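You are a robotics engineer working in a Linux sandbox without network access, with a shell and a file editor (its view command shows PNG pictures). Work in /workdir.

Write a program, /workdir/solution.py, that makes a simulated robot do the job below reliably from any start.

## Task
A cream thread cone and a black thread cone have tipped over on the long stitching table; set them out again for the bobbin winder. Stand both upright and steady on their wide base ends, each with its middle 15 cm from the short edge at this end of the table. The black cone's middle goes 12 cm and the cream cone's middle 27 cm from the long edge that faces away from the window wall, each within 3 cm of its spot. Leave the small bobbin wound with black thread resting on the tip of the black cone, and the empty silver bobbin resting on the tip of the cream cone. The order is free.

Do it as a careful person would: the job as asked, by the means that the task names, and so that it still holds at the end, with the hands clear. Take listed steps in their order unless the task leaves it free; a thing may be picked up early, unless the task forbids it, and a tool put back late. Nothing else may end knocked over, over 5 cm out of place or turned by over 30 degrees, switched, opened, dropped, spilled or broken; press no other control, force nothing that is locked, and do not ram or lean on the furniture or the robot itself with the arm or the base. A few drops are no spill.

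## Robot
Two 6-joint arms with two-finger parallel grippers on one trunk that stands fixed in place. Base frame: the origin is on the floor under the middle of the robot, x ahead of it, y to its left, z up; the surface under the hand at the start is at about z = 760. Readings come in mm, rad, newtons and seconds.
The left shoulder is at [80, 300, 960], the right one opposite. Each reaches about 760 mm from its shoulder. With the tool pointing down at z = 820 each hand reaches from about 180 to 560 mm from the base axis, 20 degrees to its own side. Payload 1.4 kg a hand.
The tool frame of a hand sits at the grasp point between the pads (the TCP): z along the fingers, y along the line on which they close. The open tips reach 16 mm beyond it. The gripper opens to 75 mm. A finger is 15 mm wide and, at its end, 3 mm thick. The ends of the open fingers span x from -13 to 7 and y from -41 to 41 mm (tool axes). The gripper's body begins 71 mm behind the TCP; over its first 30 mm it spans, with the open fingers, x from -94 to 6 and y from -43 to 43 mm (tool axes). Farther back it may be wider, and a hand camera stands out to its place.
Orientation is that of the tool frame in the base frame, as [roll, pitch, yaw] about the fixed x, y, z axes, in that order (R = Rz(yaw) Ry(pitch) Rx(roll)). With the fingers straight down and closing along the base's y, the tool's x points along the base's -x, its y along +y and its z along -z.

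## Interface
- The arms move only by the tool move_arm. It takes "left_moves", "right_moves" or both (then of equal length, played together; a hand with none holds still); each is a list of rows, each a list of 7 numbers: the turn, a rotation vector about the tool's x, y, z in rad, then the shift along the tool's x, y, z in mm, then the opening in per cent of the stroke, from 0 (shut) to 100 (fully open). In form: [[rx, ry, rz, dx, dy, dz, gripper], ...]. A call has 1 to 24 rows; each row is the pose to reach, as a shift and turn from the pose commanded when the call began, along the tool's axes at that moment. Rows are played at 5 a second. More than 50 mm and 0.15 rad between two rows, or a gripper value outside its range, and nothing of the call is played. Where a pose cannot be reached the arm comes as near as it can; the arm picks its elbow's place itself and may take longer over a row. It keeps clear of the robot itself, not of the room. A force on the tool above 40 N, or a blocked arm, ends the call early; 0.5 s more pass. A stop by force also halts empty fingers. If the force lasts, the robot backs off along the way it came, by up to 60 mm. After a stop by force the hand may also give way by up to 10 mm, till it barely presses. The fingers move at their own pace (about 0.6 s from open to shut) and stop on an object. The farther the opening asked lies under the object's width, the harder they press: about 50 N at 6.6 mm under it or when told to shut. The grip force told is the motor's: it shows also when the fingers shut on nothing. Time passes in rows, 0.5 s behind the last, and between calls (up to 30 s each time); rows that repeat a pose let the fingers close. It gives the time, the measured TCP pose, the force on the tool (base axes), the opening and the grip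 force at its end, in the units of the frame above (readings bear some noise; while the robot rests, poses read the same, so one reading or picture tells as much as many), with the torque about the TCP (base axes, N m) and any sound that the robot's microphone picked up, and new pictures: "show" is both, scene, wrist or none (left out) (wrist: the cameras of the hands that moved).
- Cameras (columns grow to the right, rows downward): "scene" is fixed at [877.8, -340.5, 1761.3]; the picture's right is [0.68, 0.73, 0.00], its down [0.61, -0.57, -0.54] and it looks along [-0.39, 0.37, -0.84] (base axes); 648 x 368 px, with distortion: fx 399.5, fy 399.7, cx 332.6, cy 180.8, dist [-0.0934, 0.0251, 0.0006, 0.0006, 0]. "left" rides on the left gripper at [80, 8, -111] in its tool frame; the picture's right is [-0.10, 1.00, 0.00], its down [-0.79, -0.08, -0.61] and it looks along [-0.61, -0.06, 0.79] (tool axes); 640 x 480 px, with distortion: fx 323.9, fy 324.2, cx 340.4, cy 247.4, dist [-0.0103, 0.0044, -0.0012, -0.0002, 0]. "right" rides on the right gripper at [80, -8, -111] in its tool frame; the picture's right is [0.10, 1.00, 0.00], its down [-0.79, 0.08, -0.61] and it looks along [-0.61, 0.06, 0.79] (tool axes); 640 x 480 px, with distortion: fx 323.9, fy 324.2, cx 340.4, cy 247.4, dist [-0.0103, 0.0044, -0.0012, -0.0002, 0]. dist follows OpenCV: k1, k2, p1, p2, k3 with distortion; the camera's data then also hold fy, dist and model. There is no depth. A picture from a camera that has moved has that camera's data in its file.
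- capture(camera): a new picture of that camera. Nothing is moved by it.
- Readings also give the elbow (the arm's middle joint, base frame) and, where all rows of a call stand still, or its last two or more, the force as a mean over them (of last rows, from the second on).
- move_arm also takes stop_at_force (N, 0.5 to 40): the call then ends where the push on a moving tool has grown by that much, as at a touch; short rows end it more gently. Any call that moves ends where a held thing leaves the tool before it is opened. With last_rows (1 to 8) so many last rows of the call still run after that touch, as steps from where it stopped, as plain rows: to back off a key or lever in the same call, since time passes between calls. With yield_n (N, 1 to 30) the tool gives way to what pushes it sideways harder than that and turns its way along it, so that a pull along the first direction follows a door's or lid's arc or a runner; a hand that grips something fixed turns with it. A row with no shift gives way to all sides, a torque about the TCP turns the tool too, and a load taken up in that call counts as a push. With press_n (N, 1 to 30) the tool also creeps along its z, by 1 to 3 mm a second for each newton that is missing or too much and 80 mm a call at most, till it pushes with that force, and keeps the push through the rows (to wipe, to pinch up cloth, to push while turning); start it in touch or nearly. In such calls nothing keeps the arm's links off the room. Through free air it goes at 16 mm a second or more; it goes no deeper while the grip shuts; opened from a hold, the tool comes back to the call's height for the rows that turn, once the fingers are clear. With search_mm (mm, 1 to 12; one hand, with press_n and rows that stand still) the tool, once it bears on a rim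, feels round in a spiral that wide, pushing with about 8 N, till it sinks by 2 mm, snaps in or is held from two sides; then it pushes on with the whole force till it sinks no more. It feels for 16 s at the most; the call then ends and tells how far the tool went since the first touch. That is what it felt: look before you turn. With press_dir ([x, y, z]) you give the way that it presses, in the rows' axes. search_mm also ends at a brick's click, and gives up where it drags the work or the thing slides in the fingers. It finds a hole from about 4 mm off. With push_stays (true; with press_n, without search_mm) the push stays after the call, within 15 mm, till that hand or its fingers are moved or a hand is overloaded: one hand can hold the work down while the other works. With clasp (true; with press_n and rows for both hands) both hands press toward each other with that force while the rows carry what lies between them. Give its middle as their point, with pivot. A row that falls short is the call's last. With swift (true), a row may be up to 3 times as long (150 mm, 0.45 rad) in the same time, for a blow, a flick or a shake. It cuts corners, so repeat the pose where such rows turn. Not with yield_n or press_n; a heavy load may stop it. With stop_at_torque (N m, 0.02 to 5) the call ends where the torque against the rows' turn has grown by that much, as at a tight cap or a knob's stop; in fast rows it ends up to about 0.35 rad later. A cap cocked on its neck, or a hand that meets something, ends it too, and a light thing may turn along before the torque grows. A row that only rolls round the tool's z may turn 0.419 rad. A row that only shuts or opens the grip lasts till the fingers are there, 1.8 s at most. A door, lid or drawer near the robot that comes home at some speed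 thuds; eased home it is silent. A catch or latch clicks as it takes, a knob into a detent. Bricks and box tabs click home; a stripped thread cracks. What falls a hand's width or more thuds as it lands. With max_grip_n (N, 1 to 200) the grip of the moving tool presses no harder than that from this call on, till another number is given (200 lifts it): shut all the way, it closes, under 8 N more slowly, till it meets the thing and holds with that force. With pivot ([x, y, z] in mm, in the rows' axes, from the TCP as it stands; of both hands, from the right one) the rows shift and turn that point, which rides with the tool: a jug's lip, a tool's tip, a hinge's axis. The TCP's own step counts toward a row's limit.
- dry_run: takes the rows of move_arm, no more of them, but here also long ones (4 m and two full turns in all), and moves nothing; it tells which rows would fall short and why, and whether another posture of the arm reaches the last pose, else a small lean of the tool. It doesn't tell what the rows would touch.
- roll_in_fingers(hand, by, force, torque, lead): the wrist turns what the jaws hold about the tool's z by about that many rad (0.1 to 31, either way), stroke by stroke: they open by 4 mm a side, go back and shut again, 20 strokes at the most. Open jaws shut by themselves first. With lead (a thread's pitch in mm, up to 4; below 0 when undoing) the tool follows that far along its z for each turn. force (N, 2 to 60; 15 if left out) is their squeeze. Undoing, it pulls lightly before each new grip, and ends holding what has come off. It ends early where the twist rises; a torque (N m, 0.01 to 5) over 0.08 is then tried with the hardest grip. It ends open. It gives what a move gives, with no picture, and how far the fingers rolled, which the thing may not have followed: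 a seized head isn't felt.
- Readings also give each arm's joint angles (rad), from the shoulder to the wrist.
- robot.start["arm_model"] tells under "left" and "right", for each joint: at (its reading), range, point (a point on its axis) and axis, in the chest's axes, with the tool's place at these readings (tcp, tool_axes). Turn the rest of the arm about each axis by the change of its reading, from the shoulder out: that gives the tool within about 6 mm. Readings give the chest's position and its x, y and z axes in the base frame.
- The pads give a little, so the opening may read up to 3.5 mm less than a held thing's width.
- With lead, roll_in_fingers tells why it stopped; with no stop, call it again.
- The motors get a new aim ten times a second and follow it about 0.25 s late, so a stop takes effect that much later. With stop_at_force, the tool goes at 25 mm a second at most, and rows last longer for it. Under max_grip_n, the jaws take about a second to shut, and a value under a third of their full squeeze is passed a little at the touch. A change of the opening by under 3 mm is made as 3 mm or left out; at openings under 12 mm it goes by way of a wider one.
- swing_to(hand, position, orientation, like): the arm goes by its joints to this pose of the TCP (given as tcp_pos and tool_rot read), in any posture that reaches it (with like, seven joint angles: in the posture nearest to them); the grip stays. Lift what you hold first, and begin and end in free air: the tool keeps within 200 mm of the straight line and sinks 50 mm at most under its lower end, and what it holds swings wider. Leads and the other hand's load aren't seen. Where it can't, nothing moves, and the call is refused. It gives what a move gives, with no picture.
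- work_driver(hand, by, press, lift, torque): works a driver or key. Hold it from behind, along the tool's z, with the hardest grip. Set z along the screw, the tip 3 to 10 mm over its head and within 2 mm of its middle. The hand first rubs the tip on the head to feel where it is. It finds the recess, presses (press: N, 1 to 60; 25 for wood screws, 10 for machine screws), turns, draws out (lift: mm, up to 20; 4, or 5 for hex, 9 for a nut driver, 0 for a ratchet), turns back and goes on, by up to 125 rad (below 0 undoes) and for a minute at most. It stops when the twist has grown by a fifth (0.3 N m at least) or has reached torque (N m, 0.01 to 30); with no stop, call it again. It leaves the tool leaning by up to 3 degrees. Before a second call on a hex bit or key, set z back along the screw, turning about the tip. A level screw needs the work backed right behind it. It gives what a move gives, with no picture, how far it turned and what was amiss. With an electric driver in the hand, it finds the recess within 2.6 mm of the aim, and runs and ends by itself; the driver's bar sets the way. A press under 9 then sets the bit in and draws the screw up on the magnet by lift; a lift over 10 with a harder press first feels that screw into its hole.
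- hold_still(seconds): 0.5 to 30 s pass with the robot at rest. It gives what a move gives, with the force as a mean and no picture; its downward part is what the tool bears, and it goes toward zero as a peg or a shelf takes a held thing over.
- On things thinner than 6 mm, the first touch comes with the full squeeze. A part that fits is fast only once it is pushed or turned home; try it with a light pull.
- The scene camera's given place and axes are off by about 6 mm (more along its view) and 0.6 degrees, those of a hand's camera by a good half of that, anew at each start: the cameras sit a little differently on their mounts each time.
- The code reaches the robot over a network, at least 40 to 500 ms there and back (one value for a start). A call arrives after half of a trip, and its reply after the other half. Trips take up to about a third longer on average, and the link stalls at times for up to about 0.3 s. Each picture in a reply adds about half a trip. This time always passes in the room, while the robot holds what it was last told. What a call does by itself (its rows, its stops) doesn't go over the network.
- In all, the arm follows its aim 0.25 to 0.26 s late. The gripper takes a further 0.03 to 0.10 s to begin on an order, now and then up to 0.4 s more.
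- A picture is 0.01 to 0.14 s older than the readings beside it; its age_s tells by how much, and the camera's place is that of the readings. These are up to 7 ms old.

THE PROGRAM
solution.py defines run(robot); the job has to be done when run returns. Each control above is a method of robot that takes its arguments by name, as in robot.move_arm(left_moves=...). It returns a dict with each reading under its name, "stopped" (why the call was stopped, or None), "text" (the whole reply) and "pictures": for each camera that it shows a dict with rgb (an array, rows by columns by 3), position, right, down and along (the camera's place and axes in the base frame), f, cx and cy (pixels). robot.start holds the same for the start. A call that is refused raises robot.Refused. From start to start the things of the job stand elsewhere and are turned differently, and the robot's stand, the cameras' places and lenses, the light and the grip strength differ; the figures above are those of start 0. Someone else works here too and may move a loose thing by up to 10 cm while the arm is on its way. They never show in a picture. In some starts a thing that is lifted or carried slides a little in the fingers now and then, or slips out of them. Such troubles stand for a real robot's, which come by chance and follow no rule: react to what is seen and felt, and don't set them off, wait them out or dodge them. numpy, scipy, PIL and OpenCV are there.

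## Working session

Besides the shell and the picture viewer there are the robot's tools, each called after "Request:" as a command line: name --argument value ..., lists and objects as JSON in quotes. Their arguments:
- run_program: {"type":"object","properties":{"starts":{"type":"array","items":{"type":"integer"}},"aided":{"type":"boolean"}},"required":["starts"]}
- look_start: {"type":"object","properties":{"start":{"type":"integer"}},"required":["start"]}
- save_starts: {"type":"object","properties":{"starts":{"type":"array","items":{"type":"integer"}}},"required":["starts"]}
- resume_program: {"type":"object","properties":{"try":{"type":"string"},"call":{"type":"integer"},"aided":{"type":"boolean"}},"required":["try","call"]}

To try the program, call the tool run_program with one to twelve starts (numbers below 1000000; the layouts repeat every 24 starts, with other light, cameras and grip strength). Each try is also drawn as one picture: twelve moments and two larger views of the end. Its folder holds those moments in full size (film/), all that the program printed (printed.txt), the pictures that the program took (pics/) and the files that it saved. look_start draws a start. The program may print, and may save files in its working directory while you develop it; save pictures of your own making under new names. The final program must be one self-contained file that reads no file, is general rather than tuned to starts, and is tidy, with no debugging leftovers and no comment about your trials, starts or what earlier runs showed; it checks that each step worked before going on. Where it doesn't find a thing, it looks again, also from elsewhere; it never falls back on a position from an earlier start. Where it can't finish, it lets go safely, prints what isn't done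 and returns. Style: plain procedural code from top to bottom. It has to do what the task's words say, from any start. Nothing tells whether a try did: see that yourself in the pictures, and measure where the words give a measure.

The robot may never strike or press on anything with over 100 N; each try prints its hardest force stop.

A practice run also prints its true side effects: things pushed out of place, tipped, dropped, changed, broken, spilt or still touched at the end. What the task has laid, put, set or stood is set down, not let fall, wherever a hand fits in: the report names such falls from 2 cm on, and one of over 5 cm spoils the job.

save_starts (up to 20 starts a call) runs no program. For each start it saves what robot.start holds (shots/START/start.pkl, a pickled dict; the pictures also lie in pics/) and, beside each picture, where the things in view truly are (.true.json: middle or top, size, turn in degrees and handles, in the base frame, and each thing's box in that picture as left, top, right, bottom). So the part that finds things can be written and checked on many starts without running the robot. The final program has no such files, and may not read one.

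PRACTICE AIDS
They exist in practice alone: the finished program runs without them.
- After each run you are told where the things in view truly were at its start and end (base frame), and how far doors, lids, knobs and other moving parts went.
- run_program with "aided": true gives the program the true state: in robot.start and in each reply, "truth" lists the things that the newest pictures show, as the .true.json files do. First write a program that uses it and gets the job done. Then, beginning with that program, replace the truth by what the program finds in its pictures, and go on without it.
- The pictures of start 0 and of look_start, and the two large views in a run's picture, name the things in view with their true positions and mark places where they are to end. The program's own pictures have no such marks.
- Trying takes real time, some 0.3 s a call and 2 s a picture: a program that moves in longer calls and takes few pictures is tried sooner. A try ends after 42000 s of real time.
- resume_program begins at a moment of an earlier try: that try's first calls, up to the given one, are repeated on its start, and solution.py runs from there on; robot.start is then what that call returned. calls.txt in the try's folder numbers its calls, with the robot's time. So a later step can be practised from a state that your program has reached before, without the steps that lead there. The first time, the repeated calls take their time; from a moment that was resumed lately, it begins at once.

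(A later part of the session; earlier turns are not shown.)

```bash
cd /workdir/dev; ls; wc -l p*.py; cat p4_job.py
```

```text
base0.py
build.sh
conefits.pkl
dbg.py
e.py
e1.py
e2.py
e3.py
e4.py
e5.py
e6.py
e7.py
ed.py
errs.pkl
final_027.py
final_037.py
final_043.py
final_045.py
glare0.pkl
glare1.pkl
hook1.py
hook2.py
kin0.py
lg.sh
mont.py
n1.py
n2.py
names0.pkl
names1.pkl
nn0.pkl
nn1.pkl
o1.txt
o2.txt
off.py
old1
old10
old2
old3
old4
old5
old6
old7
old8
old9
p0_head.py
p1_motion.py
p2_vision.py
p3_find.py
p4_job.py
res.py
rows57.pkl
scenefits.pkl
scenefits2.pkl
show.py
sv.py
t1.py
t10.py
t100.py
t101.py
t102.py
t103.py
t104.py
t105.py
t106.py
t107.py
t108.py
t109.py
t11.py
t110.py
t111.py
t112.py
t113.py
t120.py
t121.py
t122.py
t123.py
t124.py
t125.py
t130.py
t131.py
t132.py
t133.py
t134.py
t2.py
t20.py
t21.py
t22.py
t23.py
t24.py
t25.py
t26.py
t27.py
t28.py
t29.py
t3.py
t30.py
t31.py
t32.py
t33.py
t34.py
t35.py
t36.py
t37.py
t38.py
t39.py
t4.py
t40.py
t41.py
t42.py
t43.py
t44.py
t45.py
t46.py
t47.py
t48.py
t49.py
t5.py
t50.py
t51.py
t52.py
t53.py
t54.py
t55.py
t56.py
t57.py
t58.py
t59.py
t6.py
t60.py
t61.py
t62.py
t63.py
t64.py
t65.py
t66.py
t67.py
t68.py
t69.py
t7.py
t70.py
t71.py
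t72.py
t8.py
t80.py
t81.py
t82.py
t83.py
t84.py
t85.py
t86.py
t87.py
t9.py
t90.py
t91.py
t92.py
t93.py
t94.py
t95.py
t96.py
t97.py
t98.py
t99.py
tiprows.pkl
v0.py
x1.py
x2.py
x3.py
   78 p0_head.py
  408 p1_motion.py
  318 p2_vision.py
  402 p3_find.py
  539 p4_job.py
 1745 total


# ---------------------------------------------------------------- choosing how to take and put down

def favoured_side(job, name):
    """Each new attempt comes from another side."""
    return LOOKING_SIDES[job.attempts[name] % len(LOOKING_SIDES)]


def is_shunned(job, name, hand):
    """After some attempts the hands take turns: one camera may see what the other does not."""
    return job.attempts[name] > 2 and hand == tuple(SIDE)[job.attempts[name] % 2]


def grasps(thing, side):
    """The ways to take a thing: cost, place of the TCP, axes of the tool and opening of the fingers."""
    all_round = np.radians(np.arange(-180, 180, 8))
    if thing.shape is not CONE:
        table_tilt = Rotation.from_rotvec(np.cross(UP, thing.axis)).as_matrix()
        leans = np.radians((-7, 0, 8, 15, 23, 30, 38, 45, 49))
        for heading, lean, opening in product(all_round, leans, (48.0, 38.0)):
            axes = table_tilt @ tool_axes(heading, lean)
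            glare = 2.5 * max(np.sin(GLARE_HEADING) - np.sin(heading), 0.0)
            cost = max(1.2 * lean, 0.8 - 2.0 * lean) + 0.4 * abs(heading - side) + glare - opening / 30
            yield cost, thing.centre - axes @ BOBBIN_IN_TOOL, axes, opening
    elif stands(thing):
        for heading, lean in product(all_round, np.radians((15, 30))):
            yield lean + 0.4 * abs(heading - side), thing.centre + 20.0 * thing.axis, tool_axes(heading, lean), STROKE
    else:
        to_base = np.arctan2(-thing.axis[1], -thing.axis[0])
        leans, skews = np.radians((-45, -30, -15, 0, 15, 30, 45, 52)), np.radians((0, -8, 8, -15, 15))
        for flip, lean, skew, roll, opening in product((0.0, np.pi), leans, skews, (0.0, -0.3, 0.3), (STROKE, 66.0)):
            axes = Rotation.from_rotvec(roll * thing.axis).as_matrix() @ tool_axes(to_base + flip + skew, lean)
            cost = max(0.5 * (0.8 - lean), 7.0 * (lean - 0.8)) + 2.0 * abs(skew) + 1.5 * abs(roll) - opening / 30
            yield cost, thing.centre + 14.0 * thing.axis + (3.0 + 12.0 * abs(roll)) * UP, axes, opening


def back_off(thing, axes):
    """From the grasp to where the hand hovers over a thing and sees it."""
    if thing.shape is not CONE:
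        return 32.0 * UP - 14.0 * axes[:, 2]
    return 60.0 * UP - 20.0 * axes[:, 2] if stands(thing) else 40.0 * UP - 40.0 * axes[:, 2]


def least_room(job, name):
    """The clearance that is asked for; a thing that proves hard to get at is given less."""
    return max(AMPLE_ROOM - 4.0 * job.attempts[name], -8.0)


def free_places(job, hand, name, height, least):
    """Places out of the way, first those that are handy for this arm, have much room and keep it off the rail."""
    along, across = np.meshgrid(np.arange(70.0, 340.0, 45.0), np.arange(70.0, 480.0, 45.0))
    places, post, foot = on_table(job, along.ravel(), across.ravel(), height), on_table(job, *RAIL_POST), arm_foot(hand)
    keep_off = [spot(job, other) for other in SPOTS] + [post]
    keep_off += [thing.centre for other, thing in job.things.items() if other != name]
    apart = np.min([level_distance(places, place) for place in keep_off], axis=0)
    past_post = np.abs(np.cross(unit((places - foot) * [1, 1, 0]), post - foot)[:, 2])
    costs = (np.square((level_distance(places, foot) - 410.0) / 130) - np.minimum(apart, 170.0) / 40
             + np.maximum(130.0 - past_post, 0.0) / 10)
    return [places[k] for k in np.argsort(costs) if apart[k] > least]


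def releases(job, hand, name, load, axes, errand, least, headroom):
    """Poses of the tool that put its load down for this errand with at least this room: the best for each place.

    The errands are "spot" for a cone, "tip" for a bobbin, and "aside" or "anywhere" for either; there a cone may lie.
    """
    is_cone, axis, but = load.shape is CONE, axes @ load.axis, [name]
    if errand == "spot" or not is_cone:
        tilt = max(np.arccos(min(axis[2], 1.0)) - (0.0 if is_cone else SEEMING_TILT), 0.0)
        axes = Rotation.from_rotvec(unit(np.cross(axis, UP)) * tilt).as_matrix() @ axes
    if not is_cone:
        axes = axes @ turn("y", max(lean_of(axes) - np.radians(45.0), 0.0))  # keeps the camera off the table
    if errand in ROOM_ASIDE:
        height = -lowest(Thing(shape=load.shape, centre=np.zeros(3), axis=axes @ load.axis))
        goals = free_places(job, hand, name, height, ROOM_ASIDE[errand])
    elif errand == "spot":
        goals = [spot(job, name)]
    elif CONE_OF[name] in job.done and lean_of(axes) < np.radians(35.0):
        goals, but = [seat_on(job.things[CONE_OF[name]])], [name, CONE_OF[name]]
    else:
        return
    around = obstacles(job, hand, but) + [0, 0, 0, 12.0 if errand in ROOM_ASIDE else 0.0]
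    opening = STROKE if is_cone else 48.0
    for centre in goals:
        options = []
        for spin in np.radians(np.arange(0, 360, 8)):
            turned = turn("z", spin) @ axes
            place, pointing = centre - turned @ load.centre, turned @ load.axis
            room = room_at(job, hand, place + np.outer([0.0, 0.6, 1.0], headroom * UP), turned, opening, around, load)
            if room > least:
                if pointing[2] < 0.5:
                    askew = 3.0 * abs(np.arctan2(-pointing[1], -pointing[0]) - bearing(hand, centre))
                else:
                    askew = 0.4 * abs(heading_of(turned))
                options.append((askew - min(room, 30.0) / 20, place, turned))
        if options:
            yield min(options, key=lambda option: option[0])[1:]


def plan_grasp(job, name, errands, hands):
    """The best grasp of a thing for the first of these errands that can be done, with ample room if any; else None."""
    thing, least, options, cut_off = job.things[name], least_room(job, name), [], set()
    for hand in hands:
        around = obstacles(job, hand, [name])
        for cost, place, axes, opening in grasps(thing, favoured_side(job, name)):
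            way = [place + share * back_off(thing, axes) for share in (0.0, 0.4, 1.0)]
            room = room_at(job, hand, way, axes, opening, around)
            if room > least and free_sight(job, way[-1], axes, thing.centre) > 6.0:
                cost += effort(job, hand, place, axes) - min(room, 10.0) / 15 - min(room, 25.0) / 40
                cost += 1.5 * is_shunned(job, name, hand)
                options.append(SimpleNamespace(cost=cost, room=room, hand=hand, place=place, axes=axes,
                                               opening=opening))
    for least, errand in product(sorted({AMPLE_ROOM, least}, reverse=True), errands):
        unfit = set()
        for grasp in sorted((grasp for grasp in options if grasp.room > least), key=lambda grasp: grasp.cost):
            hand, load = grasp.hand, in_tool(thing, grasp.place, grasp.axes)
            hold = (hand, round(np.arctan2(load.axis[0], load.axis[2]) / 0.12))
            side = (hand, round(heading_of(grasp.axes) / 0.3))
            if hold in unfit or side in cut_off:
                continue
            if not any(releases(job, hand, name, load, grasp.axes, errand, least, 60.0)):
                unfit.add(hold)
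                continue
            grasp.path = route(job, hand, grasp.place + back_off(thing, grasp.axes), grasp.axes, grasp.opening)
            if grasp.path is not None:
                return grasp
            cut_off.add(side)
    return None


# ---------------------------------------------------------------- taking and putting down

def forget(job, name):
    job.done.discard(name)
    if name in job.things:
        job.last_seen[name] = job.things.pop(name).centre


def neighbours(job, name):
    """The names of this thing and of those near it."""
    return {other for other, thing in job.things.items() if level_distance(thing.centre, job.things[name].centre) < 150}


def sight_again(job, view, name, radius):
    """Bring the note of a thing up to date from this picture."""
    thing = sight(view, job.things[name], radius)
    if thing is None:
        forget(job, name)
        raise Setback(f"the {TITLES[name]} is not where it was")
    job.things[name] = thing
    return thing


def look_closely(job, name, side, hands):
    """Look at a thing from above the cones. Glare may hide a bobbin from there; then the look from low down decides."""
    view = look_at(job, job.things[name].centre, max(side, GLARE_HEADING), OVER_CONES + 15.0, hands)
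    if view is None or name in take_in(job, view):
        return
    if name in SPOTS:
        sight_again(job, view, name, 60.0)
    else:
        job.things[name] = sight(view, job.things[name], 60.0) or job.things[name]


def hover_over(job, name, errands):
    """Bring a hand over a thing, first high and then low, planning anew till what it sees agrees with its plan."""
    hand, hands = None, list(SIDE)
    for count in range(6):
        grasp, before = plan_grasp(job, name, errands, hands), job.things[name]
        if grasp is None and count == 0:
            look_closely(job, name, favoured_side(job, name), SIDE)
            continue
        if grasp is None:
            for other in neighbours(job, name) - job.done:
                forget(job, other)
            raise Setback(f"there is no room to take the {TITLES[name]}")
        if grasp.hand != hand:  # the hands see things in slightly other places, so they change places only once
            hand, hands = grasp.hand, hands if hand is None else [grasp.hand]
            look_closely(job, name, heading_of(grasp.axes), [hand])
            continue
        make_way(job, hand)
        job.opening[hand] = grasp.opening
        go_along(job, hand, grasp.path)
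        view = look(job, hand)
        for other in neighbours(job, name) - {name}:
            job.things[other] = sight(view, job.things[other], 25.0) or job.things[other]
        thing = sight_again(job, view, name, 35.0)
        grasp.place = grasp.place + thing.centre - before.centre
        room = room_at(job, hand, [grasp.place], grasp.axes, grasp.opening, obstacles(job, hand, [name]))
        if (level_distance(thing.centre, before.centre) < 22.0 and room > least_room(job, name) - count
                and (thing.shape is not CONE or thing.axis @ before.axis > np.cos(0.12))):
            return grasp
    raise Setback(f"the {TITLES[name]} is somewhere else at each look")


def reach_round(job, name, grasp):
    """Lower the open fingers round a thing, till their camera shows it between them; a bobbin's go onto the table."""
    hand, axes, thing = grasp.hand, grasp.axes, job.things[name]
    offset, is_cone = grasp.place - thing.centre, thing.shape is CONE
    job.opening[hand] = grasp.opening
    for count in range(5):
        glide(job, hand, thing.centre + offset + 0.45 * back_off(thing, axes), axes, within=4.0)
        if count == 0:
            thing = sight_again(job, look(job, hand), name, 20.0)
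        if is_cone:
            glide(job, hand, thing.centre + offset, axes, within=4.0)
        else:
            touch_down(job, hand, thing.centre + offset, axes)
        view, (place, reached) = look(job, hand), read_pose(job, hand)
        thing = sight_again(job, view, name, 20.0)
        if thing.shape is SOME_BOBBIN:  # its size is not known, but it rests where the fingers touch
            end = FINGER_END + [0, grasp.opening / 2, 0]
            touch = min(place + np.vstack([end, end * [1, -1, 1]]) @ reached.T, key=thing.axis.dot)
            thing.centre = onto_plane(view, thing.centre, touch + SOME_BOBBIN[-1, 0] * thing.axis, thing.axis)
        miss = np.abs(turn("z", -heading_of(axes)) @ (thing.centre + offset - place))
        if np.all(miss < ([12.0, 8.0, 15.0] if is_cone else [4.0 + 0.5 * count, 6.0, 6.0 + count])):
            return thing
    raise Setback(f"the fingers do not get round the {TITLES[name]}")


def name_by_feel(job, name, width):
    """Which bobbin is in the fingers; if it is the other one, their notes change places."""
    felt = "empty" if width > BETWEEN_BOBBINS else "wound"
    if felt == name or felt in job.done:
        return name
    for notes in (job.things, job.last_seen):
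        notes.pop(name, None)
        if felt in notes:
            notes[name] = notes.pop(felt)
    return felt


def pick_up(job, name, errands):
    """Take a thing and lift it a little; gives the hand that holds it."""
    grasp = hover_over(job, name, errands)
    hand, thing, is_cone = grasp.hand, reach_round(job, name, grasp), name in SPOTS
    relax(job, hand)
    forget(job, name)
    set_fingers(job, hand, 0.0, max_grip_n=40.0 if is_cone else 20.0)
    width = job.reply[hand + "_opening"]
    if not (40.0 < width < 62.0 if is_cone else 20.0 < width < 28.0):
        raise Setback(f"the fingers missed the {TITLES[name]}")
    job.held = name if is_cone else name_by_feel(job, name, width)
    load = in_tool(thing, *read_pose(job, hand))
    job.load[hand] = Thing(shape=BOBBINS.get(job.held, CONE), centre=load.centre * [1, 0, 1], axis=load.axis)
    rise(job, hand, 45.0 if is_cone else 28.0)
    check_load(job, hand)
    return hand


def check_load(job, hand):
    """Make sure that the load is still held, and see how it sits in the fingers now; gives the picture."""
    if job.reply[hand + "_opening"] < 10.0:
        raise Setback(f"the {TITLES[job.held]} has slipped out")
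    view, (place, axes) = look(job, hand), read_pose(job, hand)
    load, loose = placed(job.load[hand], place, axes), np.array([6.0, 6.0, 6.0, 0.1, 0.1, 0.1])
    fits = [fit(view, load, loose)]
    if fits[0].score < 0.5:
        step = 4.0 if load.shape is CONE else 2.0
        swung = Rotation.from_rotvec(np.outer(np.arange(-0.5, 0.51, 0.1), axes[:, 1])).apply(load.axis)
        fits += search(view, load.shape, grid_round(load.centre, 5 * step, step, axes.T[::2]), swung, step, 2, loose)
    fits[0].score += 0.05
    seen = max(fits, key=lambda thing: thing.score)
    if seen.score > CONE_MATCH:
        job.load[hand] = in_tool(seen, place, axes)
    return view


def carry(job, hand, errand):
    """Bring the load over its place for this errand; gives the pose that puts it down, or None if there is none."""
    least, headroom = least_room(job, job.held) - 4.0, 45.0 if job.held in SPOTS else 35.0
    for place, axes in releases(job, hand, job.held, job.load[hand], job.aim[hand][1], errand, least, headroom):
        path = route(job, hand, place + headroom * UP, axes, job.opening[hand])
        if path is not None:
            go_along(job, hand, path)
            check_load(job, hand)
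            return place, axes
    return None


def let_go(job, hand):
    """Open the fingers round what has been set down and lift them off it.

    They leave a bobbin only just open: their ends may rest on the cone's tip and would drag it along.
    """
    relax(job, hand)
    thing = placed(job.load[hand], *read_pose(job, hand))
    is_cone = thing.shape is CONE
    job.things[job.held] = thing if is_cone else Thing(shape=SOME_BOBBIN, centre=thing.centre, axis=UP)
    job.held = job.load[hand] = None
    set_fingers(job, hand, STROKE if is_cone else job.reply[hand + "_opening"] + 7.0)
    if not is_cone:
        rise(job, hand, 12.0)
        job.opening[hand] = 48.0
    rise(job, hand, 80.0 if is_cone else 30.0)


def lower_to_table(job, hand):
    place, axes = read_pose(job, hand)
    place = place - (lowest(placed(job.load[hand], place, axes)) - TABLE_Z) * UP
    touch_down(job, hand, place, axes)


def put_aside(job, hand):
    if not any(carry(job, hand, errand) for errand in ROOM_ASIDE):
        raise Setback(f"there is no free place for the {TITLES[job.held]}")
    lower_to_table(job, hand)
    let_go(job, hand)


def recover(job):
    """After a setback: set down what is still held, free the fingers and lift the hands."""
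    def put_down(job, hand):
        if job.held in SPOTS:
            rise(job, hand, 25.0)
            check_load(job, hand)
        else:
            rise_over_cones(job, hand)
            hunt_lost(job, SPOTS)
        put_aside(job, hand)

    def set_down_here(job, hand):
        lower_to_table(job, hand)
        let_go(job, hand)

    def draw_back(job, hand):
        if job.opening[hand] == 0.0 and job.reply[hand + "_opening"] > 10.0:
            set_fingers(job, hand, min(job.reply[hand + "_opening"] + 20.0, STROKE))
        job.load[hand] = None
        rise_over_cones(job, hand)

    for hand, step in product(SIDE, (put_down, put_down, set_down_here, draw_back)):
        if job.load[hand] is not None and job.reply[hand + "_opening"] < 10.0:
            job.last_seen[job.held] = read_pose(job, hand)[0] * [1, 1, 0] + TABLE_Z * UP
            job.load[hand] = None
        if step is draw_back or job.load[hand] is not None:
            try:
                step(job, hand)
            except Setback as trouble:
                print(f"While drawing back: {trouble}.")
    job.held = None


# ---------------------------------------------------------------- the job

def off_spot(job, name, cone):
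    return level_distance(cone.centre, spot(job, name))


def check_cone(job, name, hand=None):
    """See from a hand that a cone stands, and that it is the right one."""
    for view in views_of(job, name, hand):
        cone = sight(view, job.things[name], 60.0)
        if cone is not None and stands(cone) and cone_name(view, cone) in (name, None):
            job.things[name] = cone
            return
    forget(job, name)
    raise Setback(f"the {TITLES[name]} does not stand where it was put")


def check_spot(job, name, allowed):
    """A standing cone is done when an overview shows it on its spot; if none shows it, the hand's word counts."""
    job.done.discard(name)
    cone, shown = job.things[name], place_in_overview(job, name)
    shift_spots(job, cone.centre, shown)
    miss = off_spot(job, name, cone) if shown is None else level_distance(shown, on_table(job, *SPOTS[name]))
    if miss > (2 * allowed if shown is None else allowed):
        job.misplaced[name] = shown
        raise Setback(f"the {TITLES[name]} stands {miss:.0f} mm off its spot")
    job.done.add(name)


def check_bobbin(job, name, hand=None):
    """A bobbin is done when a hand's camera shows it well on its cone's tip."""
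    stood = False
    for view in views_of(job, CONE_OF[name], hand):
        cone = sight(view, job.things[CONE_OF[name]], 60.0)
        stood = stood or cone is not None
        bobbin = cone and bobbin_on_tip(view, cone, name)
        if bobbin is not None:
            job.things.update({CONE_OF[name]: cone, name: bobbin})
            forget(job, name)
            job.done.add(name)
            return
    forget(job, name)
    if stood:
        raise Setback(f"the {TITLES[name]} does not rest on the tip")
    job.done.add(name)  # it may have gone along; it is looked for when the cone is back on its spot
    forget(job, CONE_OF[name])
    raise Setback(f"the {TITLES[CONE_OF[name]]} is not where it was")


def set_cone(job, name):
    """Stand a cone on its spot, once the bobbins that it would crowd are out of the way."""
    if stands(job.things[name]) and off_spot(job, name, job.things[name]) < 70.0 and name not in job.misplaced:
        return check_spot(job, name, 17.0)
    for _ in CONE_OF:
        crowding = [other for other in CONE_OF if other in job.things.keys() - job.done
                    and off_spot(job, name, job.things[other]) < 115.0]
        if crowding and job.attempts[name] < 4:
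            put_aside(job, pick_up(job, crowding[0], ["aside"]))
    hand = pick_up(job, name, ["spot", "aside"] if job.attempts[name] else ["spot"])
    spot_is_known = shift_spots(job, job.last_seen[name], job.misplaced.pop(name, None))
    for tries_left in (2, 1, 0):
        pose = carry(job, hand, "spot")
        if pose is None:
            return put_aside(job, hand)
        touch_down(job, hand, spot(job, name) - pose[1] @ job.load[hand].centre, pose[1])
        cone = placed(job.load[hand], *read_pose(job, hand))
        if not spot_is_known:
            shift_spots(job, cone.centre, place_in_scene(job, cone))
        if off_spot(job, name, cone) < 11.0 or not tries_left:
            break
        rise(job, hand, 40.0)
    let_go(job, hand)
    check_cone(job, name, hand)
    check_spot(job, name, 17.0)


def place_over_tip(job, hand, height=None):
    """Where the tool has to be for the held bobbin to rest on the middle of its cone's tip, as its camera sees both.

    height is that of the tool when the bobbin bore on the tip, which is surer than the picture's depth.
    """
    view, (place, axes) = check_load(job, hand), read_pose(job, hand)
    bobbin = placed(job.load[hand], place, axes)
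    cover(view, balls(bobbin.centre, 13.5))
    seat = seat_on(sight_again(job, view, CONE_OF[job.held], 40.0))
    if height is not None:
        seat = onto_plane(view, seat, bobbin.centre + (height - place[2]) * UP, UP)
    return place + seat - bobbin.centre


def cone_in_way(job, name):
    """The standing cone that leaves too little room to take this bobbin; else None."""
    def apart(cone):
        return level_distance(job.things[cone].centre, job.things[name].centre)

    nearest = min(SPOTS.keys() & job.done, key=apart, default=None)
    if nearest is None or apart(nearest) > 95.0:
        return None
    grasp = plan_grasp(job, name, ["tip", "aside"], SIDE) if job.attempts[name] < 4 else None
    return nearest if grasp is None or grasp.room < AMPLE_ROOM else None


def set_bobbin(job, name):
    """Rest a bobbin on its cone's tip; one that has to be taken awkwardly is first put where it is handier."""
    cone = cone_in_way(job, name)
    if cone is not None:
        job.attempts[cone] = 0
        return put_aside(job, pick_up(job, cone, ["aside"]))
    hand = pick_up(job, name, ["tip", "aside"])
    name = job.held
    pose = carry(job, hand, "tip")
    if pose is None:
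        return put_aside(job, hand)
    place, axes = place_over_tip(job, hand), pose[1]
    glide(job, hand, place + 12.0 * UP, axes, within=2.5)
    place = place_over_tip(job, hand)
    glide(job, hand, place + 6.0 * UP, axes, within=2.0)
    touch_down(job, hand, place, axes)
    height = read_pose(job, hand)[0][2] - 0.5
    for allowed in (3.0, 3.0, 3.5, 4.0, 5.0, 6.0):
        relax(job, hand)  # pressed, the cone leans
        place, reached = place_over_tip(job, hand, height), read_pose(job, hand)[0]
        if level_distance(place, reached) < allowed and abs(reached[2] - height) < allowed:
            let_go(job, hand)
            return check_bobbin(job, name, hand)
        rise(job, hand, 8.0)
        glide(job, hand, place + 6.0 * UP, axes, within=2.0)
        glide(job, hand, place - 1.0 * UP, axes, pace=7.0)
    raise Setback(f"the {TITLES[name]} does not come onto the middle of the tip")


def review(job):
    """See that all that was done still holds."""
    for name, cone in CONE_OF.items():
        if name in job.done and cone in job.done:
            check_bobbin(job, name)
        elif cone in job.done:
            check_cone(job, cone)
    for name in SPOTS:
        if name in job.done:
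            check_spot(job, name, 24.0)


def next_thing(job):
    """The cones come first, and a bobbin only when its cone stands; None when nothing more can be done."""
    waiting = [name for name in TITLES if name not in job.done and job.attempts[name] < MOST_ATTEMPTS
               and (name in SPOTS or CONE_OF[name] in job.done)]
    return min(waiting, key=lambda name: (name not in SPOTS, job.attempts[name], name not in job.things), default=None)


def attend_to(job, name):
    hunt_lost(job, TITLES)
    if name not in job.things and not hunt(job, name):
        job.attempts[name] = MOST_ATTEMPTS
        raise Setback(f"the {TITLES[name]} is nowhere to be seen")
    try:
        (set_cone if name in SPOTS else set_bobbin)(job, name)
    finally:
        job.attempts[name] += 1


def try_to(job, step, *arguments):
    try:
        step(job, *arguments)
    except (Setback, job.robot.Refused) as trouble:
        print(f"Setback: {trouble}.")
        recover(job)
        return False
    return True


def run(robot):
    job = SimpleNamespace(
        robot=robot, reply=robot.start, aim={}, rest={}, opening=dict.fromkeys(SIDE, STROKE), load=dict.fromkeys(SIDE),
        held=None, mount_errors={hand: [] for hand in SIDE}, spot_shift=np.zeros(3), corner=None, table_axes=None,
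        rail=np.zeros((0, 4)), clutter={}, things={}, last_seen={}, misplaced={}, done=set(),
        attempts=dict.fromkeys(TITLES, 0))
    for hand in SIDE:
        job.aim[hand] = read_pose(job, hand)
        job.rest[hand] = np.array([250.0, job.aim[hand][0][1], 940.0])
    try_to(job, find_table)
    if job.corner is None:
        print("Not done: the table is not to be seen, so nothing was moved.")
        return
    try_to(job, survey)
    for _ in range(4):
        while (name := next_thing(job)) is not None:
            if not try_to(job, attend_to, name):
                try_to(job, review)
        if try_to(job, review):
            break
    try_to(job, park_both)
    for name, title in TITLES.items():
        if not {name, CONE_OF.get(name, name)} <= job.done:
            print(f"Not done: the {title} is not in its place.")
```

```bash
cd /workdir/dev; cat t97.py; echo ------; cat t98.py; echo -----; cat build.sh
```

```text
from t94 import *
from multiprocessing import Pool
run,hand='046_start529','left'
def one(seed):
    rng=np.random.default_rng(seed);old=seed%2
    rng=np.random.default_rng(seed//2)
    err=np.array([-0.5,3.4,-0.7])+rng.normal(size=3)*[1,.5,1.5]
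    cur={}
    off.look=lambda job,h:cur['v'];off.read_pose=lambda job,h:(cur['p'],cur['a'])
    keep=off.sight
    if old: off.sight=off.sight_old
    cone=Thing(shape=CONE,centre=np.array([401,68,824.])+rng.normal(size=3)*[6,6,5],axis=unit(UP+rng.normal(size=3)*.04))
    job=NS(reply={hand+'_opening':22.4},held='wound',load={hand:None},things={'black':cone},done=set(),last_seen={})
    out=[]
    for n in [124,127,129,135,141,149,155]:
        cur['v'],cur['p'],cur['a']=vw(run,n,hand,22.4,err)
        if job.load[hand] is None: job.load[hand]=Thing(shape=BOBBINS['wound'],centre=np.array([4.,0,11])+rng.normal(size=3)*[2,0,2],axis=cur['a'].T@unit(UP+rng.normal(size=3)*.04))
        if n<128: off.check_load(job,hand);continue
        try: p=off.place_over_tip(job,hand,905.2 if n>135 else None)
        except Setback: out.append((n,'lost'));break
        out.append((n,(p-cur['p']).round().tolist(),job.load[hand].centre.round().tolist(),round(job.things['black'].score,2),job.things['black'].centre.round().tolist()))
    off.sight=keep
    return seed,old,out
if __name__=='__main__':
    for seed,old,out in Pool(2).imap(one,range(80)):
        odd=len(out)<5 or out[-1][1]=='lost' or abs(out[2][1][0]+1)>4 or abs(out[3][1][0]-12)>5 or abs(out[4][1][0]-16)>6
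        if odd or seed<2: print(seed,'old' if old else 'new',*out[1:],sep='\n    ')
------
from t97 import *
_fit=off.fit;ims=[];LOG=[]
def fit2(view,guess,loose):
    r=_fit(view,guess,loose)
    if guess.shape is not CONE: LOG.append((view,guess,r,r.score))
    return r
off.fit=fit2
_cl=off.check_load
def cl(job,hand):
    LOG.clear();v=_cl(job,hand);p,a=off.read_pose(job,hand)
    print('   ',[(round(s,2),(a.T@(r.centre-p)).round().tolist(),(100*r.axis).round().tolist()[:2]) for _,g,r,s in LOG],'->',job.load[hand].centre)
    ims.append(draw(v,[placed(job.load[hand],p,a)],4,(338,215,90,90),''))
    return v
off.check_load=cl
for s in (0,12,16,58):
    print(s);one(s)
save(ims,7,1600)
-----
#!/bin/bash
cd /workdir/dev
if [ "$1" = final ]; then cat p0_head.py p1_motion.py p2_vision.py p3_find.py p4_job.py > ../solution.py
else cat p0_head.py p1_motion.py p2_vision.py p3_find.py p4_job.py dbg.py > ../solution.py; fi
python3 -m py_compile ../solution.py && wc -l ../solution.py; rm -rf ../__pycache__
```

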